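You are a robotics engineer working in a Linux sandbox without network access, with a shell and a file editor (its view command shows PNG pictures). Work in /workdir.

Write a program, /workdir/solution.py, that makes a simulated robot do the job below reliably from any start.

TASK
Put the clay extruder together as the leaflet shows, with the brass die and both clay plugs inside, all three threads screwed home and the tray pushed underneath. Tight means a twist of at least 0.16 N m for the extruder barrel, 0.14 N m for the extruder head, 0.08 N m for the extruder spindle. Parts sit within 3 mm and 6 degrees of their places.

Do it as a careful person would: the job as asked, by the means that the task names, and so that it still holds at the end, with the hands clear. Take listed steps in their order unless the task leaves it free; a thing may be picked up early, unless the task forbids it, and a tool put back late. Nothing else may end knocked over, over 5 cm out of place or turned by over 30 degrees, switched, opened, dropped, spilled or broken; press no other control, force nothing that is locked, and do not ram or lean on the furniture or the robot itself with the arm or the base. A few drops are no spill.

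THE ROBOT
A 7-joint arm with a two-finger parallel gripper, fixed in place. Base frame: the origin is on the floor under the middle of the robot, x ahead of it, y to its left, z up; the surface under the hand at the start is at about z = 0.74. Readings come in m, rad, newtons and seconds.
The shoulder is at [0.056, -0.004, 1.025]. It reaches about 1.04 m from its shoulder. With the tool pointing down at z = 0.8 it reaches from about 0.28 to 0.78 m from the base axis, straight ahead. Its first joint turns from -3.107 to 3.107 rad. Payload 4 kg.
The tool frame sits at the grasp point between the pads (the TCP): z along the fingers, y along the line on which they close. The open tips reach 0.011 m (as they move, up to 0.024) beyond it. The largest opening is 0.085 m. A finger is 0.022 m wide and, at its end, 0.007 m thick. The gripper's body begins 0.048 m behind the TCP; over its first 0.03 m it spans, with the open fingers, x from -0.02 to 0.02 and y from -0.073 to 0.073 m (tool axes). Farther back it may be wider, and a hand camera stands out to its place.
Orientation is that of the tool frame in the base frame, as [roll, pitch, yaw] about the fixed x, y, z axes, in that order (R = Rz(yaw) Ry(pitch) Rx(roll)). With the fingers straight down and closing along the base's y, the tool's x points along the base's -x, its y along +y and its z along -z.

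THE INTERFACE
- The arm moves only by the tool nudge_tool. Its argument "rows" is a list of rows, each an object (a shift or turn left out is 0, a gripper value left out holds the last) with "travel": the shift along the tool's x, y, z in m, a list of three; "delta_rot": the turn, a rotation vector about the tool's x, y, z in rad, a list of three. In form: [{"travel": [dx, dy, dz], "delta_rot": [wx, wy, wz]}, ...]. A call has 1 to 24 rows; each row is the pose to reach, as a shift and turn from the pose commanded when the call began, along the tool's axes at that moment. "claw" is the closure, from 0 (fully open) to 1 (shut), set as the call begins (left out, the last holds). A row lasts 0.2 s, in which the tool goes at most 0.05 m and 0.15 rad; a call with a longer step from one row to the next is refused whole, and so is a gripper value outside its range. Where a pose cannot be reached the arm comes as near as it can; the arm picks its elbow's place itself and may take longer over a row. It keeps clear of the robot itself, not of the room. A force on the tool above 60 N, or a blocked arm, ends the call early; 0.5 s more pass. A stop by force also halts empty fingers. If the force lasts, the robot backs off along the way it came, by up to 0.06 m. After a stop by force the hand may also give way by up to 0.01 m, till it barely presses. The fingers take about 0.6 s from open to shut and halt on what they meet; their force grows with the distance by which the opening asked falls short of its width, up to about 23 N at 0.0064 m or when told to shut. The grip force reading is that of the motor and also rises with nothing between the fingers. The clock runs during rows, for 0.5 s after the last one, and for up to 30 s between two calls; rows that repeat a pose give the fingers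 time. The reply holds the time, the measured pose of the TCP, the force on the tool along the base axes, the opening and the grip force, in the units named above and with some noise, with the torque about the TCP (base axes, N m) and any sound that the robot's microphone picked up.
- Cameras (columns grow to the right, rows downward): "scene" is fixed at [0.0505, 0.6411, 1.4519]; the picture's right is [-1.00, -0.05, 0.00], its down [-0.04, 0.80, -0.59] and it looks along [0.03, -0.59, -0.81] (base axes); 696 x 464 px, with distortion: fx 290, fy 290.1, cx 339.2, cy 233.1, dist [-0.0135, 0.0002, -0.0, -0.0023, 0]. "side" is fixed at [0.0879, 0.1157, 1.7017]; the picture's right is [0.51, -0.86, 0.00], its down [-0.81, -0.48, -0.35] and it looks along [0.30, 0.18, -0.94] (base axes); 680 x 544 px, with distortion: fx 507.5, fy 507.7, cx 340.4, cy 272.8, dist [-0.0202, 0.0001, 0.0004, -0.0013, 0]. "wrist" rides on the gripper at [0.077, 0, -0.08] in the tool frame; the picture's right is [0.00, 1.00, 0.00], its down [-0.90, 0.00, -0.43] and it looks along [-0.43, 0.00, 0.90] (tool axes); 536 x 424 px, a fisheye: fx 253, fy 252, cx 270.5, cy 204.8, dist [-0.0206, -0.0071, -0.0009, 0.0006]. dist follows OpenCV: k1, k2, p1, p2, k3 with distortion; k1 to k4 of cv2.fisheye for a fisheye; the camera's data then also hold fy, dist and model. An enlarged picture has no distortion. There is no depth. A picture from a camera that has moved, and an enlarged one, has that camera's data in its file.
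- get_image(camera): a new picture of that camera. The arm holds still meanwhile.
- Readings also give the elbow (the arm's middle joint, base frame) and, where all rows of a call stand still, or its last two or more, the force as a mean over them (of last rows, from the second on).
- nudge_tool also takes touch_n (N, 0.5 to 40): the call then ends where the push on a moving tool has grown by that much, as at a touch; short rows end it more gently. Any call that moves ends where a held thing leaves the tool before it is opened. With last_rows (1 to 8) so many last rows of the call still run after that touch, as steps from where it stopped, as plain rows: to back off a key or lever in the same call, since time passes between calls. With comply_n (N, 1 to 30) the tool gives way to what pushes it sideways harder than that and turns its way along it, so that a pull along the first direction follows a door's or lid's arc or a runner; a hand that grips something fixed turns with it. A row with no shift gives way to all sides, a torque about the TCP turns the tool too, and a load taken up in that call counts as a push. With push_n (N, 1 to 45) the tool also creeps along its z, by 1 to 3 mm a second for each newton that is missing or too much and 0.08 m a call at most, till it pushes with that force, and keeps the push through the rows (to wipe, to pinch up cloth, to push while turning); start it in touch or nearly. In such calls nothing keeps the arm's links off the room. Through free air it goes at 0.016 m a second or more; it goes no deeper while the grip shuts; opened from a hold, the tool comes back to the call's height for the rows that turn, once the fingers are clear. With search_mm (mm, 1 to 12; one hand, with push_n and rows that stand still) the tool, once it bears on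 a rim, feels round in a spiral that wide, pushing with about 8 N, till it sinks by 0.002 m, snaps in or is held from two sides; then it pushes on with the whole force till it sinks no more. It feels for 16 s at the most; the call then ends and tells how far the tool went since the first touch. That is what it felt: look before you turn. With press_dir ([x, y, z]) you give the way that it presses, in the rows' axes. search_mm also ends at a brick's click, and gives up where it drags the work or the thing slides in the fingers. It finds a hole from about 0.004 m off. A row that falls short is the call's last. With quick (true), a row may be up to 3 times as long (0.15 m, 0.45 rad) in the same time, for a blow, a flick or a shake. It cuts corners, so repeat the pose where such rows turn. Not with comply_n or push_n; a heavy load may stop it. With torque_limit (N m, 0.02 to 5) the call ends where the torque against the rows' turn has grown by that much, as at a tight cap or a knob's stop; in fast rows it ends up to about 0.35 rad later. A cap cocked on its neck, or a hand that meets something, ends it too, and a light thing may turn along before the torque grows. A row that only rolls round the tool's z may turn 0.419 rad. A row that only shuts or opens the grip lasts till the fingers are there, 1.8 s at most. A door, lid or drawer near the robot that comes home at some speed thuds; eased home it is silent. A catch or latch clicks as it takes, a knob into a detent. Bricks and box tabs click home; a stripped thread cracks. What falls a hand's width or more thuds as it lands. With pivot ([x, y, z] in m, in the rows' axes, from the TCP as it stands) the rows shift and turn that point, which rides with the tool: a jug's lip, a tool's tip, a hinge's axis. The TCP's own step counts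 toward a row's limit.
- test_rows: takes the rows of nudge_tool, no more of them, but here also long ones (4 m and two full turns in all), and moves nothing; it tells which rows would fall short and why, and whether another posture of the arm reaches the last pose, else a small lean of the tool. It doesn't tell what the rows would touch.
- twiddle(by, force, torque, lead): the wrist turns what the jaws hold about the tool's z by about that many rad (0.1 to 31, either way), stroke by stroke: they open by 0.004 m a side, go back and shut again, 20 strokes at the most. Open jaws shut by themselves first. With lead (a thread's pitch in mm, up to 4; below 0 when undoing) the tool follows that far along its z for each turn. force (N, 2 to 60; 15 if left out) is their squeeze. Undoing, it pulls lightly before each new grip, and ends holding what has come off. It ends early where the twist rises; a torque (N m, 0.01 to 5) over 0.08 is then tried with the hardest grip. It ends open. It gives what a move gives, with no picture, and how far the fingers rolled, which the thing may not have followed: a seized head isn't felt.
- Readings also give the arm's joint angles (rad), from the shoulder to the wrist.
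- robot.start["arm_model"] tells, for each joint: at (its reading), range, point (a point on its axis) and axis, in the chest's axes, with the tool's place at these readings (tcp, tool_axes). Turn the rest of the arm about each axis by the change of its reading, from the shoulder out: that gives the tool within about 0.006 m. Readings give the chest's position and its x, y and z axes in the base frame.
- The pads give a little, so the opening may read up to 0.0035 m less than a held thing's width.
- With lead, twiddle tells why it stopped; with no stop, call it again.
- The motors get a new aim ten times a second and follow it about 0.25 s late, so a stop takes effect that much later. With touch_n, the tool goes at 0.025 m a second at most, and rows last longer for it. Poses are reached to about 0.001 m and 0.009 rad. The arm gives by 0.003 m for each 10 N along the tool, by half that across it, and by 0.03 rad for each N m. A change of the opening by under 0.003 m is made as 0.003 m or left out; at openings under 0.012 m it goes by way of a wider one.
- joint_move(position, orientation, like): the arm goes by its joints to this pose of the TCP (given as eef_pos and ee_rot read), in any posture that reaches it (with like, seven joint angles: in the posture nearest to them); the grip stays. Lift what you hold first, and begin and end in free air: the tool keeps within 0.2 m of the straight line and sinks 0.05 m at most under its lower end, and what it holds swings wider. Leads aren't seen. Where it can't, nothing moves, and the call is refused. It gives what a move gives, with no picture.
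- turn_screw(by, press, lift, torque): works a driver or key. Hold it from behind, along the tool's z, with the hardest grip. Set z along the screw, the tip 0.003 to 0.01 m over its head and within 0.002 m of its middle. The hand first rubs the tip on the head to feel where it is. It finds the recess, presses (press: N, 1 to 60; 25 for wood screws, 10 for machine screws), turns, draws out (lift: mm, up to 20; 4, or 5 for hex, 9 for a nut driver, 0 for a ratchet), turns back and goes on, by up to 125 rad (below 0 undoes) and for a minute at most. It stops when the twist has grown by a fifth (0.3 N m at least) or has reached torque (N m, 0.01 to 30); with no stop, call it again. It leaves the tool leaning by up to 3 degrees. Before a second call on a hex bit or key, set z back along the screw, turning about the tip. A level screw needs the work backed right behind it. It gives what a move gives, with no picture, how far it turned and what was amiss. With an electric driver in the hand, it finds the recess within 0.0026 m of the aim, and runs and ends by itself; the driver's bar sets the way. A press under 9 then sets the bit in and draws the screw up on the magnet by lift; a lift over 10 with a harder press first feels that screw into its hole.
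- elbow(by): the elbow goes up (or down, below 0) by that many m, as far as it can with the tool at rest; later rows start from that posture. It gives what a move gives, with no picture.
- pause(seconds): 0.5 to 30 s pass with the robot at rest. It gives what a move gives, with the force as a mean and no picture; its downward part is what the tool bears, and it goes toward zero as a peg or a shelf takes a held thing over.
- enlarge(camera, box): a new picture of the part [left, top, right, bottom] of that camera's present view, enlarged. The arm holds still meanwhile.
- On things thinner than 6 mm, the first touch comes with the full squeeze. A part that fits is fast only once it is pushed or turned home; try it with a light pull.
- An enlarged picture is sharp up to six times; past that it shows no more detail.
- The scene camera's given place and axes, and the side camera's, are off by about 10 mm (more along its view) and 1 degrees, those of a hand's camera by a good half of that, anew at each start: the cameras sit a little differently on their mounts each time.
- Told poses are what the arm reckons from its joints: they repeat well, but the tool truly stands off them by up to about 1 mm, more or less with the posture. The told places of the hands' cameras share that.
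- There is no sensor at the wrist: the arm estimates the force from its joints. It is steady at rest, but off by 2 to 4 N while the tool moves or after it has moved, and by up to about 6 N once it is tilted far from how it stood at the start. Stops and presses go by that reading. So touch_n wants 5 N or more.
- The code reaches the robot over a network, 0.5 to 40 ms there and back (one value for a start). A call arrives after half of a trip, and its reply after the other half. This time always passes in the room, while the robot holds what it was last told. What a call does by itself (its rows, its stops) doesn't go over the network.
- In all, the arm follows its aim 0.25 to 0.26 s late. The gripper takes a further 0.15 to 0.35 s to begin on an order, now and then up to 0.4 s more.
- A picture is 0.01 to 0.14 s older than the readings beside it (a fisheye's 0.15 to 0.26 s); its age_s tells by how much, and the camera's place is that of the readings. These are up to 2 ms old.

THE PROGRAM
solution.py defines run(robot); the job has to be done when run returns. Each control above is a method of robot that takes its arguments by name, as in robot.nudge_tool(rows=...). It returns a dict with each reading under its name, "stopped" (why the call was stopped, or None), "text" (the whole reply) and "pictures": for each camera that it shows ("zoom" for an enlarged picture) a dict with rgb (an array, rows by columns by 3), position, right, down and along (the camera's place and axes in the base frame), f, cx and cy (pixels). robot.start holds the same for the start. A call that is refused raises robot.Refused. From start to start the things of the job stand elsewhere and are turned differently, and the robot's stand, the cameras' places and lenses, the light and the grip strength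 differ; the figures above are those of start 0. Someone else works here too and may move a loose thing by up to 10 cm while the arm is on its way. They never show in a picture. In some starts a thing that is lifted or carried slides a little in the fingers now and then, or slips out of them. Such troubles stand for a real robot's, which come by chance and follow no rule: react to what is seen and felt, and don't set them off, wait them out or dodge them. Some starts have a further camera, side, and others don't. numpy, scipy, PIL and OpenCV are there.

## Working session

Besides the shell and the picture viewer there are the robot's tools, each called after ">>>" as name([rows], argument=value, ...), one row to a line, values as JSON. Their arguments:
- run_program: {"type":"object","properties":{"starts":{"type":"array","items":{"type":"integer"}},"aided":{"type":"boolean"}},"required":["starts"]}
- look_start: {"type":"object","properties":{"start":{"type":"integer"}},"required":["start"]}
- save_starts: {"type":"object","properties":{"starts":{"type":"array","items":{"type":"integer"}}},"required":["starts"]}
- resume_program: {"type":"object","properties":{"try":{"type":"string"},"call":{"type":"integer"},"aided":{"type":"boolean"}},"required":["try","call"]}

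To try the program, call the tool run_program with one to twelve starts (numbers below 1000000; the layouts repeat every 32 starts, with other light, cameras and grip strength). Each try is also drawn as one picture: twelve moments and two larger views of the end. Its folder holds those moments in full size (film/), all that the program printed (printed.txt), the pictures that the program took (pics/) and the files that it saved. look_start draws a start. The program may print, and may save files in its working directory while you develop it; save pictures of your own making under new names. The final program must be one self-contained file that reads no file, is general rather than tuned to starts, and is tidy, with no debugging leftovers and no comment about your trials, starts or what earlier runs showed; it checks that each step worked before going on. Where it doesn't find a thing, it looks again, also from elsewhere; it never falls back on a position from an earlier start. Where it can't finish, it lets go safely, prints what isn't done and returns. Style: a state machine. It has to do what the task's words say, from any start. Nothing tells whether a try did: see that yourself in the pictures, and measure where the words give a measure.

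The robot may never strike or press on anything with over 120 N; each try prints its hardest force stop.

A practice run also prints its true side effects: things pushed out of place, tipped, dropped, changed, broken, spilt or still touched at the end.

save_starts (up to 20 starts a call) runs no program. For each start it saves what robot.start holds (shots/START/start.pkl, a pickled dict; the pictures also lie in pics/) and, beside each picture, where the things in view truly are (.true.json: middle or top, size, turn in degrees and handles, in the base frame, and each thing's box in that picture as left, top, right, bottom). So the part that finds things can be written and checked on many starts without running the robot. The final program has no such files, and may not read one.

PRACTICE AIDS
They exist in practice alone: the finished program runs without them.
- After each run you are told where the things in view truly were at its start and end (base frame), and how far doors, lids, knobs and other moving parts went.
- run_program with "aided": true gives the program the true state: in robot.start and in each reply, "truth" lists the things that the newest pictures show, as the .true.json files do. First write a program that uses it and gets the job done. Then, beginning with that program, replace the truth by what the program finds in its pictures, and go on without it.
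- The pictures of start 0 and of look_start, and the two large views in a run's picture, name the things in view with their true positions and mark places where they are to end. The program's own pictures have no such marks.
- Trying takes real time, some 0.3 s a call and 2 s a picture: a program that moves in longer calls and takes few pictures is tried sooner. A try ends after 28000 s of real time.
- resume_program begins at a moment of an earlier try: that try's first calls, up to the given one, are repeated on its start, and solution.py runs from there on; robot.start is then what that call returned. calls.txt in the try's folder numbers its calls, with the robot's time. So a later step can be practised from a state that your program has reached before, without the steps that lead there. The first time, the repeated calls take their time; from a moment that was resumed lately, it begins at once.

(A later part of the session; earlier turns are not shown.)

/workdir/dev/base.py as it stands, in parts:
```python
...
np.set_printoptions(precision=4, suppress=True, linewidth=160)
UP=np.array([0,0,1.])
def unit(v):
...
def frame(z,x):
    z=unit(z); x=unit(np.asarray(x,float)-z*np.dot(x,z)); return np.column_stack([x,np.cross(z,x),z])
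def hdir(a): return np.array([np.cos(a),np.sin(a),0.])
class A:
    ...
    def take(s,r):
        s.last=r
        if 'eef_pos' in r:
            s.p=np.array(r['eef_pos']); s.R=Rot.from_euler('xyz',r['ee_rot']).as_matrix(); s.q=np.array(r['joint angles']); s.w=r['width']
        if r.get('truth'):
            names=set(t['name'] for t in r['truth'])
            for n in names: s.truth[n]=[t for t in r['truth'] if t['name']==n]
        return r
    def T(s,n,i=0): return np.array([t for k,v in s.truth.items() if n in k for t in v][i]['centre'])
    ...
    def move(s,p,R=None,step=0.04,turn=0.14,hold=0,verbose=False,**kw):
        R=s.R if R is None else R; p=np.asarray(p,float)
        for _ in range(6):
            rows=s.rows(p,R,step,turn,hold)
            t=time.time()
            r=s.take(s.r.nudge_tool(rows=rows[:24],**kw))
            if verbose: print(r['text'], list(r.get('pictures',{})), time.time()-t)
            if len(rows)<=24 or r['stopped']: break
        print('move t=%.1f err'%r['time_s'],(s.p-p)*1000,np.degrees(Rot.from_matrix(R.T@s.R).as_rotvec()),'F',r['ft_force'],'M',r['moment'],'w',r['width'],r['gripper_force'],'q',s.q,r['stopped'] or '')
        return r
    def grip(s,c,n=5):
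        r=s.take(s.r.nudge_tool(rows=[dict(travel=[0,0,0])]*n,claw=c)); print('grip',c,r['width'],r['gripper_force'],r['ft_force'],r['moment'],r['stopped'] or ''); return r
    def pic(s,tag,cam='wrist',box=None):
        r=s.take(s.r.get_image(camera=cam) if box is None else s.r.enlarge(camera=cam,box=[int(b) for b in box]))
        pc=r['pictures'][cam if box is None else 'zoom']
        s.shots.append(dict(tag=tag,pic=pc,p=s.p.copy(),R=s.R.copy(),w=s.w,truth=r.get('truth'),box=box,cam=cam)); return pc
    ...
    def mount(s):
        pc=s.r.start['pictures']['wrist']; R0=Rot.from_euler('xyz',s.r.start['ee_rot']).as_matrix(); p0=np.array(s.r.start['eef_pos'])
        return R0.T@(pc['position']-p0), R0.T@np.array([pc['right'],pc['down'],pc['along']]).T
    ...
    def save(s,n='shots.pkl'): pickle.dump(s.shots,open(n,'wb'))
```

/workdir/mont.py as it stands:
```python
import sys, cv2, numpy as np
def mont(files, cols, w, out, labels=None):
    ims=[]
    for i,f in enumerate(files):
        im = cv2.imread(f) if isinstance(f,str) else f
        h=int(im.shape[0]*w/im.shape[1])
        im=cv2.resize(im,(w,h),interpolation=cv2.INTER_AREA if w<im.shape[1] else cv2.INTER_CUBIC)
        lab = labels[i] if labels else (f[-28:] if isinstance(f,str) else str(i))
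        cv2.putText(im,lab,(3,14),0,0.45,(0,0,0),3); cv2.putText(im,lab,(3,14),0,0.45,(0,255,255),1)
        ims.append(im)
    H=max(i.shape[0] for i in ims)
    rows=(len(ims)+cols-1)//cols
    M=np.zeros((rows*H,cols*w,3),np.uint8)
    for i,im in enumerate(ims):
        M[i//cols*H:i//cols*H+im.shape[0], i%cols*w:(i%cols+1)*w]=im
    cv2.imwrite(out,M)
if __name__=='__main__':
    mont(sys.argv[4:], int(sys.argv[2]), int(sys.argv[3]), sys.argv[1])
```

```bash
cd /workdir; d=$(ls -d runs/* | tail -1); ls $d $d/pics | tr '\n' ' '; cat $d/printed.txt | cut -c1-700
```

```text
runs/004_start0: calls.txt film film.png pics printed.txt shots.pkl solution.py  runs/004_start0/pics: 000_scene.json 000_scene.png 000_side.json 000_side.png 000_wrist.json 000_wrist.png 004_wrist.json 004_wrist.png 007_wrist.json 007_wrist.png 008_zoom.json 008_zoom.png 014_wrist.json 014_wrist.png 015_zoom.json 015_zoom.png 020_wrist.json 020_wrist.png 021_zoom.json 021_zoom.png 025_wrist.json 025_wrist.png 026_zoom.json 026_zoom.png 031_wrist.json 031_wrist.png 032_zoom.json 032_zoom.png 037_wrist.json 037_wrist.png 038_zoom.json 038_zoom.png 043_wrist.json 043_wrist.png 044_zoom.json 044_zoom.png 048_wrist.json 048_wrist.png 049_zoom.json 049_zoom.png 052_wrist.json 052_wrist.png 054_wrist.json 054_wrist.png 056_wrist.json 056_wrist.png 059_wrist.json 059_wrist.png 061_wrist.json 061_wrist.png (array([ 0.077 , -0.0006, -0.0794]), array([[-0.    , -0.9026, -0.4304],
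       [ 1.    , -0.0008,  0.0015],
       [-0.0016, -0.4304,  0.9025]]))
time_s: 2.5
eef_pos: [0.4292, 0.3987, 0.9496]
ee_rot: [-3.138, -0.002, -2.316]
ft_force: [-1.2, -0.6, -1.6]
moment: [0.06, -0.07, -0.09]
width: 0.0853
gripper_force: 0.0
joint angles: [0.284, 0.977, -1.304, 1.258, 0.929, 1.538, 2.519]
elbow: [0.3943, 0.087, 1.2652]
joints allow a turn about the tool's z of: [6.283, -0.698]
chest position: [-0.0, 0.0, 1.0248]
chest axes: [[1.0, 0.0, 0.0], [0.0, 1.0, 0.0001], [0.0, -0.0001, 1.0]] [] 1.9466934204101562
move t=2.5 err [ 0.2  0.7 -0.4] [ 0.206   0.1143 -0.1379] F [-1.2, -0.6, -1.6] M [0.06, -0.07, -0.09] w 0.0853 0.0 q [ 0.284  0.977 -1.304  1.258  0.929  1.538  2.519] 
time_s: 3.2
eef_pos: [0.429, 0.3972, 0.9505]
ee_rot: [3.142, 0.004, -2.32]
ft_force: [-0.5, 1.6, -2.0]
moment: [-0.11, -0.1, -0.12]
width: 0.0853
gripper_force: 0.1
joint angles: [0.276, 0.974, -1.309, 1.267, 0.929, 1.531, 2.515]
elbow: [0.394, 0.0838, 1.2659]
joints allow a turn about the tool's z of: [6.283, -0.698]
chest position: [-0.0, 0.0001, 1.0248]
chest axes: [[1.0, 0.0, 0.0], [0.0, 1.0, 0.0], [0.0, 0.0, 1.0]] [] 0.557725191116333
move t=3.2 err [ 0.  -0.8  0.5] [ 0.0235 -0.2292  0.0916] F [-0.5, 1.6, -2.0] M [-0.11, -0.1, -0.12] w 0.0853 0.1 q [ 0.276  0.974 -1.309  1.267  0.929  1.531  2.515] 
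move t=4.0 err [0.  0.5 0.5] [-0.2631  0.1146 -0.0228] F [0.1, 1.0, -1.4] M [-0.07, -0.09, -0.16] w 0.0853 0.0 q [ 0.279  0.979 -1.309  1.255  0.923  1.538  2.522] 
taken dict_keys(['stopped', 'text', 'taken', 'truth', 'pictures']) 0.8038179874420166
move t=5.1 err [-0.4 -0.1 -0.5] [0.0913 0.0001 0.0915] F [-0.6, -0.2, -0.4] M [0.06, -0.08, -0.11] w 0.0853 0.0 q [ 0.274  1.063 -1.232  1.386  0.998  1.375  2.452] 
3.29 times; it has an f, cx and cy of its own
{'position': array([0.3765, 0.3408, 0.9491]), 'right': array([-0.7332,  0.6801, -0.0008]), 'down': array([0.6134, 0.6618, 0.431 ]), 'along': array([ 0.2936,  0.3155, -0.9024]), 'f': 831.8, 'cx': 267.8, 'cy': 234.3, 'age_s': 0.236}
{'position': array([0.3764, 0.3409, 0.9491]), 'right': array([-0.7332,  0.6801, -0.0008]), 'down': array([0.6134, 0.6619, 0.431 ]), 'along': array([ 0.2936,  0.3155, -0.9024]), 'f': 253.0, 'cx': 270.5, 'cy': 204.8, 'fy': 252.0, 'dist': array([-0.0206, -0.0071, -0.0009,  0.0006]), 'model': 'fisheye', 'age_s': 0.216}
{'stopped': None, 'text': 'would fall short: row 1 (row 1: joint 7 at its end (1 is at the shoulder); short by 0.195 m and 0.0 rad; no clear posture reaches the last pose from here)', 'would fall short': 'row 1 (row 1: joint 7 at its end (1 is at the shoulder); short by 0.195 m and 0.0 rad; no clear posture reaches the last pose from here)', 'truth': [{'name': 'clay extruder stand', 'centre': [0.429, 0.398, 0.772], 'size': [0.15, 0.13, 0.064], 'yaw': -47.0, 'tilt': 0, 'foot_top_z': [0.74, 0.804]}, {'name': 'brass twig die', 'centre': [0.156, 0.526, 0.759], 'size': [0.041, 0.041, 0.014], 'yaw': 173.0, 'tilt': 0, 'foot_top_z': [0.752, 0.766]}, {'name': 'grey clay plug', 'centre': [0.172, 0.364
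{'stopped': None, 'text': 'every row is in reach', 'every row is in reach': '', 'truth': [{'name': 'clay extruder stand', 'centre': [0.429, 0.398, 0.772], 'size': [0.15, 0.13, 0.064], 'yaw': -47.0, 'tilt': 0, 'foot_top_z': [0.74, 0.804]}, {'name': 'brass twig die', 'centre': [0.156, 0.526, 0.759], 'size': [0.041, 0.041, 0.014], 'yaw': 173.0, 'tilt': 0, 'foot_top_z': [0.752, 0.766]}, {'name': 'grey clay plug', 'centre': [0.172, 0.364, 0.751], 'size': [0.034, 0.034, 0.023], 'yaw': 15.0, 'tilt': 0, 'foot_top_z': [0.74, 0.763]}, {'name': 'grey clay plug', 'centre': [0.188, 0.578, 0.763], 'size': [0.034, 0.034, 0.023], 'yaw': 137.0, 'tilt': 0, 'foot_top_z': [0.752, 0.775]}, {'name': 'extruder pis
move t=6.0 err [ 0.7 -0.3  0.2] [-0.1252 -0.1146  0.0001] F [-1.0, -0.7, -1.5] M [0.07, -0.18, -0.08] w 0.0853 0.0 q [ 0.274  0.997 -1.288  1.299  0.942  1.491  2.499] 
move t=8.1 err [-0.9 -0.5 -0.2] [ 0.206  0.229 -0.076] F [-0.1, 1.0, -1.2] M [-0.17, -0.02, -0.13] w 0.0853 0.1 q [ 0.822  1.054 -1.295  1.389  1.007  1.433  2.436] 
move t=9.1 err [ 0.6  1.  -0.3] [-0.0913 -0.1145 -0.0757] F [0.2, -0.1, 0.0] M [0.13, 0.07, -0.28] w 0.0853 0.1 q [ 0.824  1.138 -1.22   1.464  1.086  1.3    2.388] 
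move t=10.0 err [-0.3 -0.3  1.1] [ 0.0003 -0.0575  0.1145] F [0.5, 2.0, -2.8] M [-0.29, 0.1, -0.18] w 0.0853 0.1 q [ 0.817  1.061 -1.283  1.405  1.014  1.403  2.433] 
move t=10.9 err [ 0.2 -0.2 -1.1] [-0.2061 -0.1141 -0.2714] F [0.5, -1.7, -0.6] M [0.06, 0.1, -0.22] w 0.0853 0.0 q [ 0.89   1.11  -1.251  1.136  1.018  1.499  2.569] 
move t=11.8 err [-0.3 -0.1  0.5] [-0.0237  0.1718  0.2446] F [0.8, 1.1, -1.6] M [-0.03, 0.13, -0.24] w 0.0853 0.1 q [ 0.885  1.201 -1.213  1.208  1.087  1.396  2.512] 
move t=12.8 err [ 0.4 -0.6  0.4] [-0.0681 -0.0001  0.0573] F [-0.6, 0.9, -1.5] M [0.04, -0.17, -0.15] w 0.0853 0.1 q [ 0.892  1.119 -1.241  1.143  1.021  1.489  2.555] 
move t=14.3 err [-0.2  0.4 -0.4] [-0.0918 -0.2863 -0.2126] F [-1.0, 1.1, -0.1] M [-0.19, -0.06, -0.22] w 0.0853 0.0 q [ 0.485  1.054 -1.255  1.368  0.995  1.4    2.464] 
move t=15.2 err [ 0.  -0.5  0.1] [0.4348 0.1153 0.1883] F [0.8, 0.6, -0.9] M [-0.09, 0.08, -0.12] w 0.0853 0.1 q [ 0.496  1.15  -1.196  1.431  1.086  1.299  2.4  ] 
move t=16.3 err [ 0.8 -0.3  0.2] [-0.1149  0.0011  0.1719] F [-0.2, 1.2, -3.0] M [-0.06, -0.02, -0.16] w 0.0853 0.0 q [ 0.49   1.065 -1.241  1.374  1.004  1.391  2.452] 
move t=18.1 err [ 0.7 -0.6  0.6] [-0.0915 -0.1718 -0.1488] F [-0.1, 2.1, -1.7] M [-0.31, 0.14, -0.33] w 0.0853 0.0 q [-0.134  0.815 -1.466  2.026  0.897  1.189  2.19 ] 
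move t=19.1 err [-0.9 -0.1 -0.8] [ 0.0914  0.1718 -0.0915] F [-0.8, -0.9, -1.1] M [0.02, -0.17, -0.34] w 0.0853 0.0 q [-0.038  0.909 -1.292  2.114  1.066  1.045  2.068] 
move t=20.1 err [0.  0.7 0.8] [-0.1822 -0.0573 -0.1146] F [0.4, 0.7, -2.6] M [-0.04, 0.15, -0.12] w 0.0853 0.1 q [-0.115  0.819 -1.428  2.04   0.908  1.157  2.183] 
move t=22.7 err [-0.7 -0.2  0.7] [ 0.2059  0.1718 -0.0223] F [0.4, 0.3, -0.5] M [0.01, -0.03, -0.09] w 0.0853 0.0 q [-0.452  0.949 -1.283  1.581  0.932  1.337  2.382] 
move t=24.4 err [ 1.3 -0.7 -0.5] [-0.2058 -0.1148  0.0924] F [-1.6, 1.9, -0.4] M [-0.21, -0.28, -0.08] w 0.0853 0.0 q [-0.435  1.038 -1.19   1.662  1.033  1.194  2.321] 
move t=26.1 err [-0.4  0.5 -0.8] [0. 0. 0.] F [0.0, 0.0, -2.4] M [0.15, 0.03, -0.12] w 0.0853 0.0 q [-0.456  0.965 -1.271  1.599  0.948  1.306  2.375] 
move t=27.4 err [0.2 0.7 0. ] [0.0907 0.1722 0.3696] F [0.8, 0.0, -1.9] M [0.19, 0.12, -0.11] w 0.0853 0.0 q [-0.108  0.99  -1.281  1.382  0.941  1.442  2.457] 
move t=28.4 err [ 0.4 -1.1 -0.3] [ 0.0914  0.1145 -0.146 ] F [-0.3, 0.3, -0.9] M [-0.05, -0.04, -0.2] w 0.0853 0.1 q [-0.11   1.047 -1.232  1.452  0.995  1.344  2.429] 
move t=29.4 err [0.1 0.  0.1] [ 0.     -0.2292  0.0004] F [-0.9, 1.2, -1.5] M [-0.17, 0.04, -0.1] w 0.0853 0.1 q [-0.115  0.976 -1.292  1.375  0.932  1.454  2.477] 
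move t=30.9 err [-0.1  0.1  0.1] [-0.0913 -0.1146 -0.0484] F [-0.7, 0.2, -2.0] M [0.02, -0.09, -0.12] w 0.0853 0.1 q [-0.136  1.117 -1.201  1.042  0.995  1.51   2.62 ] 
move t=31.8 err [ 0.   0.6 -0.2] [ 0.0914  0.1145 -0.1057] F [-0.4, 0.9, -1.1] M [-0.25, -0.22, 0.0] w 0.0853 0.0 q [-0.143  1.194 -1.141  1.121  1.037  1.384  2.58 ] 
grip 0.25 0.0639 0.0 [-0.6, 0.9, -1.7] [-0.23, -0.31, 0.06] 
grip 0.5 0.0422 0.0 [-0.6, 0.6, -1.8] [-0.2, -0.32, 0.06] 
grip 0.75 0.0211 0.0 [-0.7, 0.8, -1.8] [-0.24, -0.32, 0.05] 
grip 1 0.0 17.5 [-0.7, 0.7, -1.6] [-0.21, -0.32, 0.06] 
grip 0 0.0853 0.0 [-0.7, 0.7, -1.6] [-0.21, -0.32, 0.06] 
```

```bash
cd /workdir; d=runs/004_start0/pics; python3 mont.py v/a.png 3 536 $d/007_wrist.png $d/008_zoom.png $d/015_zoom.png $d/021_zoom.png $d/026_zoom.png $d/032_zoom.png $d/038_zoom.png $d/044_zoom.png $d/049_zoom.png $d/052_wrist.png $d/054_wrist.png $d/059_wrist.png; head -12 runs/004_start0/calls.txt | cut -c1-200
```

```text
1 2.5 s nudge_tool
2 3.2 s nudge_tool
3 4.0 s nudge_tool
4 4.0 s get_image
5 5.1 s nudge_tool
6 5.1 s get_image
7 5.1 s enlarge
8 5.1 s test_rows
9 5.1 s test_rows
10 6.0 s nudge_tool
11 8.1 s nudge_tool
12 9.1 s nudge_tool
```

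View /workdir/v/a.png

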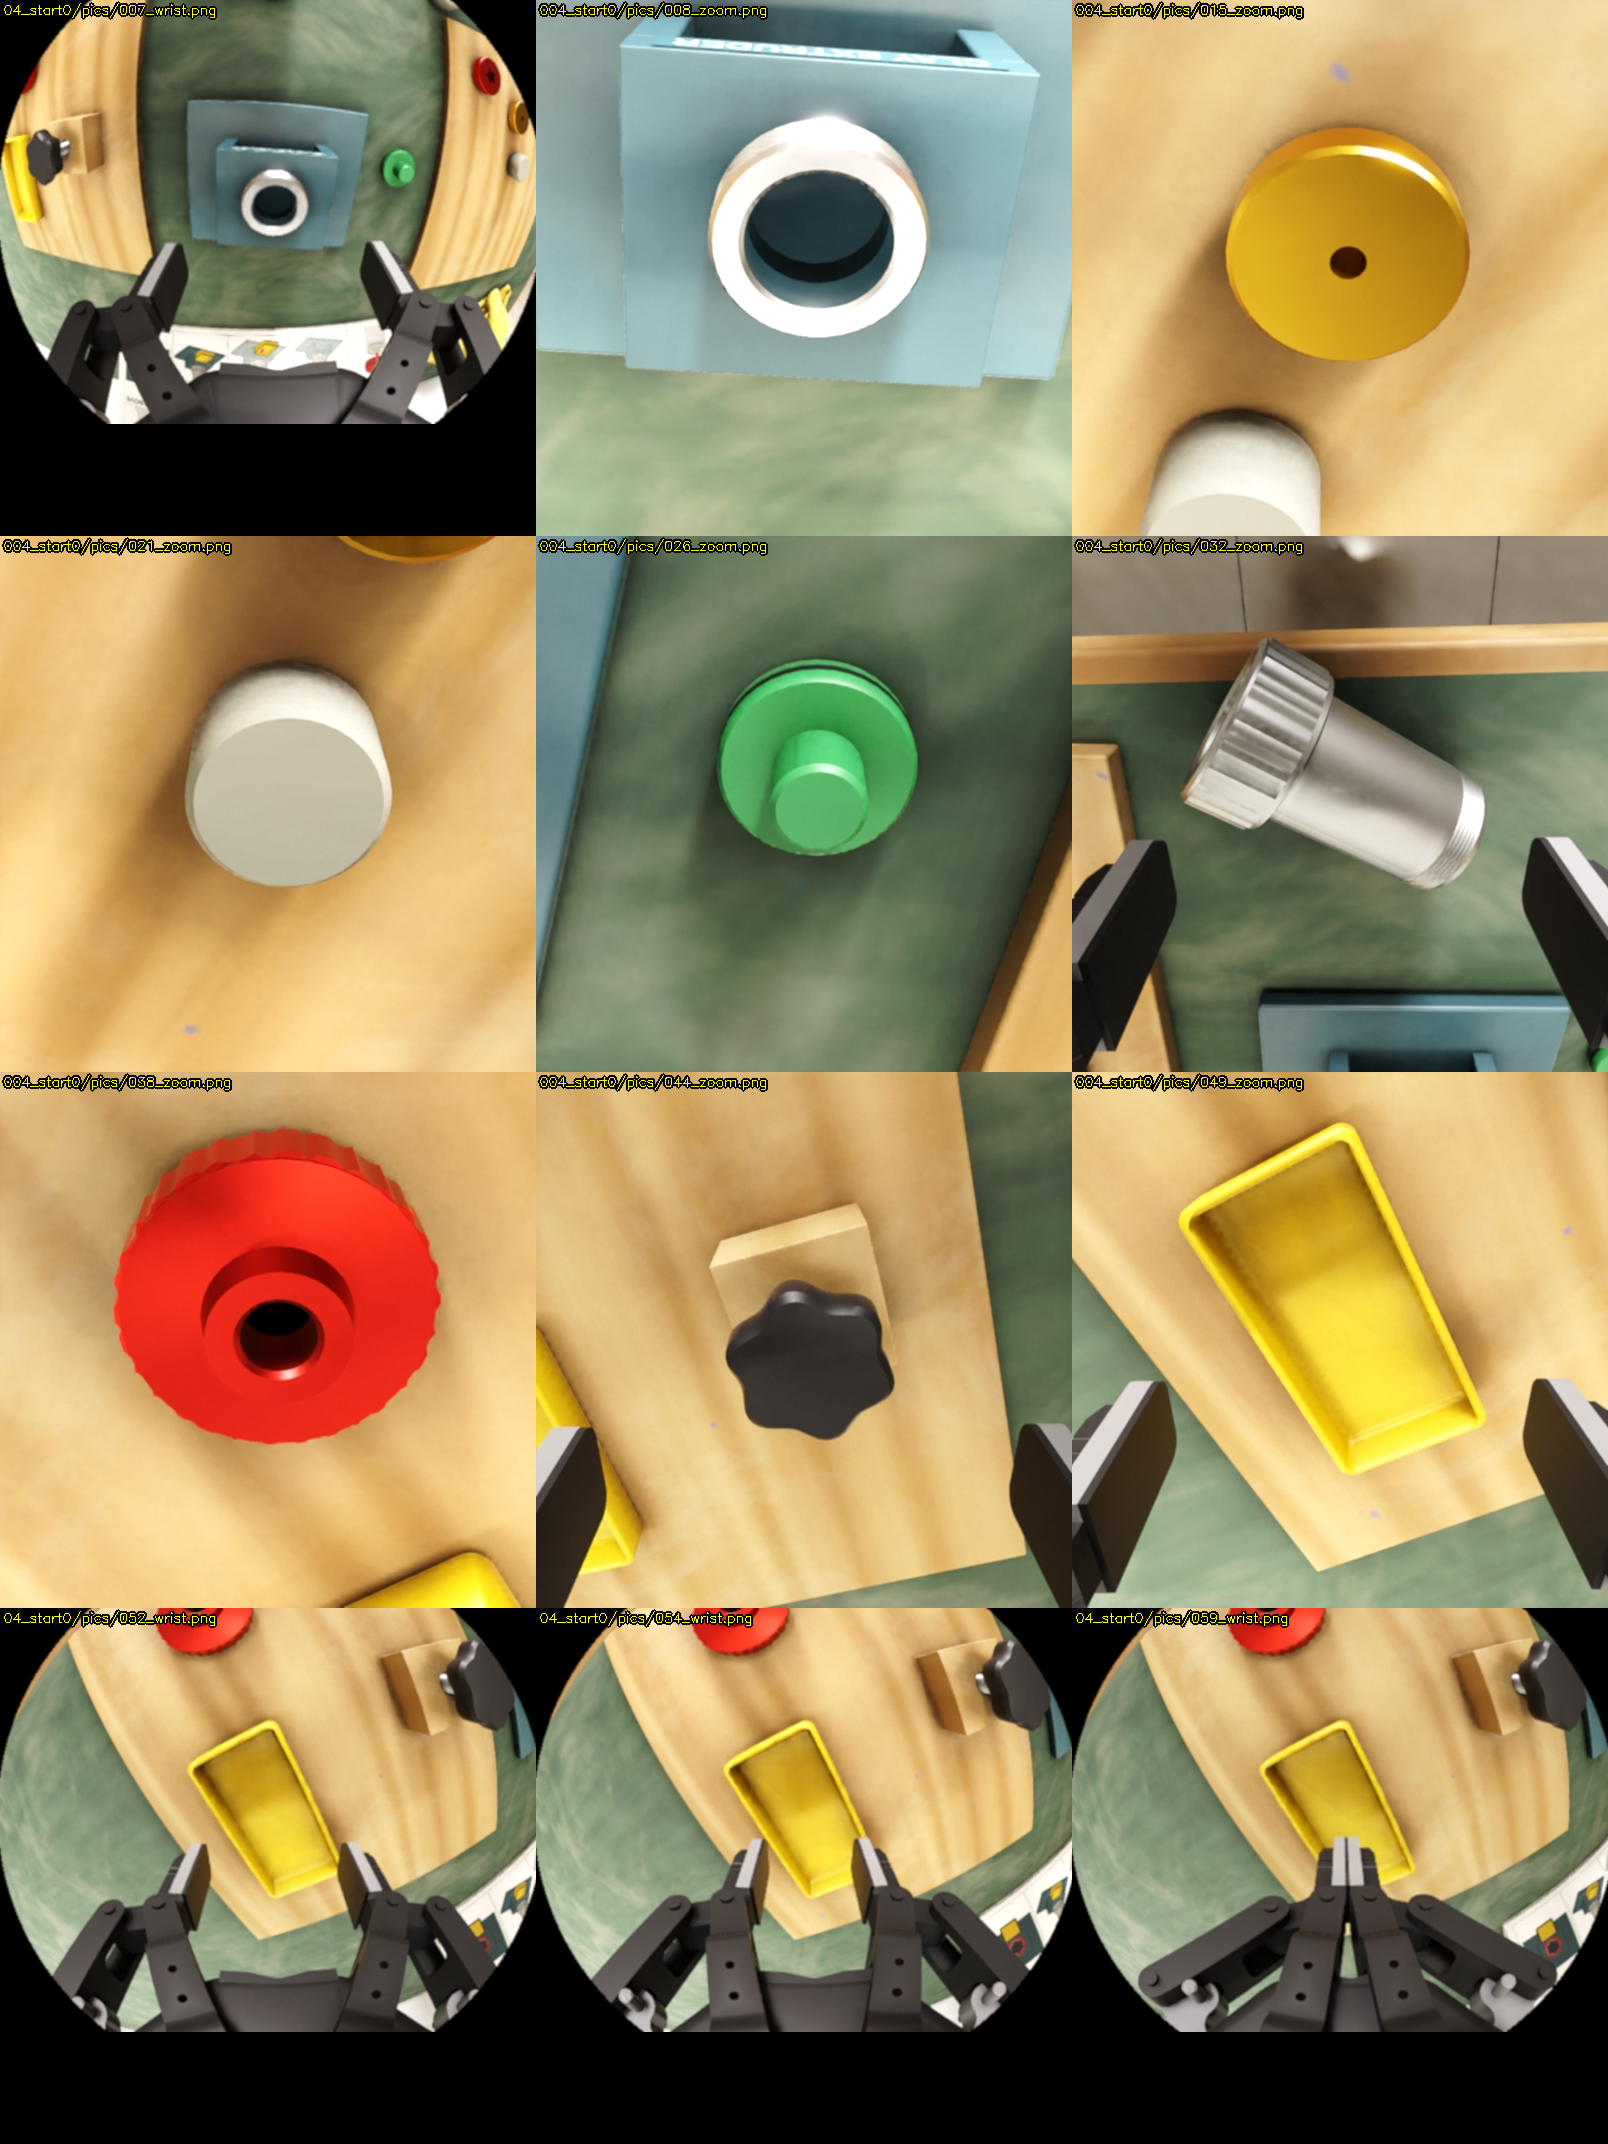

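```bash
cd /workdir; python3 - <<'EOF'
s=open('dev/base.py').read()
s=s.replace("UP=np.array","_log=open('log.txt','w')\ndef log(*a): print(*a,file=_log,flush=True)\nUP=np.array",1)
s=s.replace("print('move t","log('move t").replace("print('grip'","log('grip'").replace("if verbose: print(","if verbose: log(")
s+='''    def lookat(s,X,az,el,dist):
        # camera at azimuth az / elevation el from X, upright picture
        t,C=s.mount(); d=-(hdir(az)*np.cos(el)+UP*np.sin(el)); down=hdir(az)*np.sin(el)-UP*np.cos(el)
        down=-down
        Rc=np.column_stack([np.cross(down,d),down,d]); R=Rc@C.T
        return X-d*dist-R@t,R
'''
open('dev/base.py','w').write(s)
EOF
cat > dev/e2.py <<'EOF'
def run(robot):
    a=A(robot)
    st=a.T('stand'); az=np.arctan2(st[1],st[0]-.06)
    R=frame(-UP,-hdir(az))
    a.move([st[0],st[1],0.95],R)
    def rel(d,hold=0,**kw):
        p0=a.p.copy()
        a.take(robot.nudge_tool(rows=[dict(travel=list(d))]*(1+hold),**kw)); log('rel',d,hold,kw,np.round((a.R.T@(a.p-p0))*1000,1),np.round(a.p*1000,1),a.last['ee_rot'])
    for k in range(3): rel([0,0,0])
    for k in range(2): rel([0,0,0],3)
    for k in range(2): a.take(robot.pause(seconds=1)); log('pause',a.p*1000,a.last['ft_force'])
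    for k in range(5): rel([0.0002,0,0])
    for k in range(5): rel([0.0005,0,0])
    for k in range(5): rel([0,0.001,0],2)
    for k in range(4): rel([0,0,0.003],2)
    for k in range(4): rel([0,0,0.003],touch_n=6)
    a.move([st[0],st[1],0.95],R)
    r=a.take(robot.joint_move(position=[st[0],st[1],1.0],orientation=Rot.from_matrix(R).as_euler('xyz').tolist(),like=[-0.8+1.6,0.5,0,1.3,0,1.3,np.pi/2])); log(r['text'])
    a.pic('x','side')
    for k in range(2): rel([0,0,0])
    a.save()
EOF
cat dev/base.py dev/e2.py > solution.py
```

```text
(no output)
```

>>> run_program(starts=[0], aided=true)

```text
start 0: the program ran to its end; ended at 33 s after 36 calls; force stops 0; side effects: none; picture: runs/005_start0/film.png
truly, at the start (base frame, m): clay extruder stand middle [0.429, 0.398, 0.772], turned -47.0 degrees; brass twig die middle [0.156, 0.526, 0.759], turned 173.0 degrees; grey clay plug middle [0.172, 0.364, 0.751], turned 15.0 degrees; grey clay plug middle [0.188, 0.578, 0.763], turned 137.0 degrees; extruder piston middle [0.336, 0.469, 0.752], turned 149.0 degrees; yellow catch tray middle [0.647, 0.168, 0.762], turned -48.0 degrees; extruder barrel middle [0.311, 0.24, 0.766], turned 157.0 degrees; extruder head middle [0.533, 0.095, 0.765], turned -53.0 degrees; extruder spindle middle [0.53, 0.237, 0.785], turned -48.0 degrees; extruder ware board middle [0.577, 0.185, 0.761], turned -48.0 degrees
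truly, at the end (base frame, m): clay extruder stand middle [0.429, 0.398, 0.772], turned -47.0 degrees; brass twig die middle [0.156, 0.526, 0.759], turned 173.0 degrees; grey clay plug middle [0.172, 0.364, 0.751], turned 15.0 degrees; grey clay plug middle [0.188, 0.578, 0.763], turned 137.0 degrees; extruder piston middle [0.336, 0.469, 0.752], turned 149.0 degrees; yellow catch tray middle [0.647, 0.168, 0.762], turned -48.0 degrees; extruder barrel middle [0.311, 0.24, 0.766], turned 157.0 degrees; extruder head middle [0.533, 0.095, 0.765], turned -53.0 degrees; extruder spindle middle [0.53, 0.237, 0.785], turned -48.0 degrees; red star die middle [0.188, 0.454, 0.759], turned -43.0 degrees; extruder leaflet middle [0.652, 0.612, 0.873], turned -41.0 degrees; extruder ware board middle [0.577, 0.185, 0.761], turned -48.0 degrees; die ware board middle [0.202, 0.593, 0.746], turned -43.0 degrees
```

```bash
cd /workdir; d=$(ls -d runs/* | tail -1); cat $d/log.txt | cut -c1-200
```

```text
move t=2.5 err [ 0.2  0.7 -0.4] [ 0.206   0.1143 -0.1379] F [-1.2, -0.6, -1.6] M [0.06, -0.07, -0.09] w 0.0853 0.0 q [ 0.284  0.977 -1.304  1.258  0.929  1.538  2.519] 
rel [0, 0, 0] 0 {} [ 0.8 -0.7 -0.5] [429.2 397.6 950.1] [-3.14, 0.004, -2.318]
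rel [0, 0, 0] 0 {} [-0.  -0.  -0.1] [429.2 397.6 950.2] [-3.14, 0.004, -2.318]
rel [0, 0, 0] 0 {} [0.  0.  0.1] [429.2 397.6 950.1] [-3.14, 0.004, -2.318]
rel [0, 0, 0] 3 {} [0. 0. 0.] [429.2 397.6 950.1] [-3.14, 0.004, -2.318]
rel [0, 0, 0] 3 {} [0. 0. 0.] [429.2 397.6 950.1] [-3.14, 0.004, -2.32]
pause [429.2 397.6 950.1] [-0.8, 0.7, -1.6]
pause [429.2 397.6 950.1] [-0.9, 0.9, -1.7]
rel [0.0002, 0, 0] 0 {} [0. 0. 0.] [429.2 397.6 950.1] [-3.14, 0.003, -2.318]
rel [0.0002, 0, 0] 0 {} [0. 0. 0.] [429.2 397.6 950.1] [-3.14, 0.003, -2.318]
rel [0.0002, 0, 0] 0 {} [0. 0. 0.] [429.2 397.6 950.1] [-3.14, 0.003, -2.318]
rel [0.0002, 0, 0] 0 {} [0. 0. 0.] [429.2 397.6 950.1] [-3.14, 0.003, -2.318]
rel [0.0002, 0, 0] 0 {} [0.6 0.5 0.1] [428.4 397.5 950. ] [3.142, 0.004, -2.32]
rel [0.0005, 0, 0] 0 {} [ 0.9 -0.5  0.2] [428.2 396.5 949.8] [3.142, 0.004, -2.32]
rel [0.0005, 0, 0] 0 {} [-0.2  0.1 -0.2] [428.3 396.7 950. ] [3.142, 0.004, -2.32]
rel [0.0005, 0, 0] 0 {} [0.8 0.7 0.1] [427.3 396.6 949.9] [3.142, 0.004, -2.32]
rel [0.0005, 0, 0] 0 {} [ 0.7 -0.8 -0.2] [427.4 395.5 950.1] [3.142, 0.004, -2.32]
rel [0.0005, 0, 0] 0 {} [-0.1  0.1 -0.1] [427.4 395.6 950.2] [3.142, 0.004, -2.32]
rel [0, 0.001, 0] 2 {} [0.1 1.1 0.3] [426.5 396.3 949.9] [3.142, 0.004, -2.32]
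rel [0, 0.001, 0] 2 {} [0.7 1.1 0.1] [425.2 396.5 949.8] [3.142, 0.004, -2.32]
rel [0, 0.001, 0] 2 {} [-0.6  1.6 -0.4] [424.4 398.  950.2] [3.142, 0.004, -2.32]
rel [0, 0.001, 0] 2 {} [-0.1 -0.1 -0.1] [424.5 398.  950.3] [3.142, 0.004, -2.32]
rel [0, 0.001, 0] 2 {} [ 0.4  1.4 -0. ] [423.2 398.6 950.3] [3.142, 0.004, -2.32]
rel [0, 0, 0.003] 2 {} [-0.2 -0.1  3.2] [423.4 398.7 947.1] [3.142, 0.004, -2.32]
rel [0, 0, 0.003] 2 {} [-0.2  0.1  2.9] [423.5 398.9 944.2] [3.142, 0.004, -2.32]
rel [0, 0, 0.003] 2 {} [ 0.2 -0.1  3.2] [423.4 398.7 941. ] [3.142, 0.004, -2.32]
rel [0, 0, 0.003] 2 {} [-0.1  0.1  2.9] [423.4 398.8 938.1] [3.142, 0.004, -2.32]
rel [0, 0, 0.003] 0 {'touch_n': 6} [ 0.4 -0.2  3.3] [423.3 398.4 934.8] [3.141, 0.004, -2.318]
rel [0, 0, 0.003] 0 {'touch_n': 6} [0. 0. 3.] [423.3 398.4 931.8] [-3.141, 0.003, -2.32]
rel [0, 0, 0.003] 0 {'touch_n': 6} [-0.2  0.1  2.2] [423.4 398.6 929.6] [-3.141, 0.003, -2.32]
rel [0, 0, 0.003] 0 {'touch_n': 6} [-0.   0.3  3.4] [423.2 398.8 926.2] [-3.141, 0.003, -2.32]
move t=31.0 err [ 0.1 -0.1  0.1] [ 0.0341 -0.1719  0.0916] F [0.6, 0.0, -2.8] M [-0.07, 0.1, -0.28] w 0.0853 0.0 q [ 0.278  0.969 -1.299  1.267  0.922  1.525  2.519] 
time_s: 32.0
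eef_pos: [0.429, 0.398, 1.0002]
ee_rot: [-3.141, 0.005, -2.32]
ft_force: [0.4, 1.2, -2.9]
moment: [-0.26, -0.03, 0.01]
width: 0.0853
gripper_force: 0.0
joint angles: [0.298, 0.913, -1.314, 1.164, 0.876, 1.623, 2.569]
elbow: [0.3779, 0.087, 1.2869]
chest position: [-0.0, 0.0001, 1.0248]
chest axes: [[1.0, 0.0, 0.0], [0.0, 1.0, 0.0], [0.0, 0.0, 1.0]]
rel [0, 0, 0] 0 {} [-0.1 -0.2 -0.2] [ 429.2  397.9 1000.4] [-3.141, 0.003, -2.32]
rel [0, 0, 0] 0 {} [0.  0.  0.1] [ 429.2  397.9 1000.3] [-3.141, 0.003, -2.32]
```

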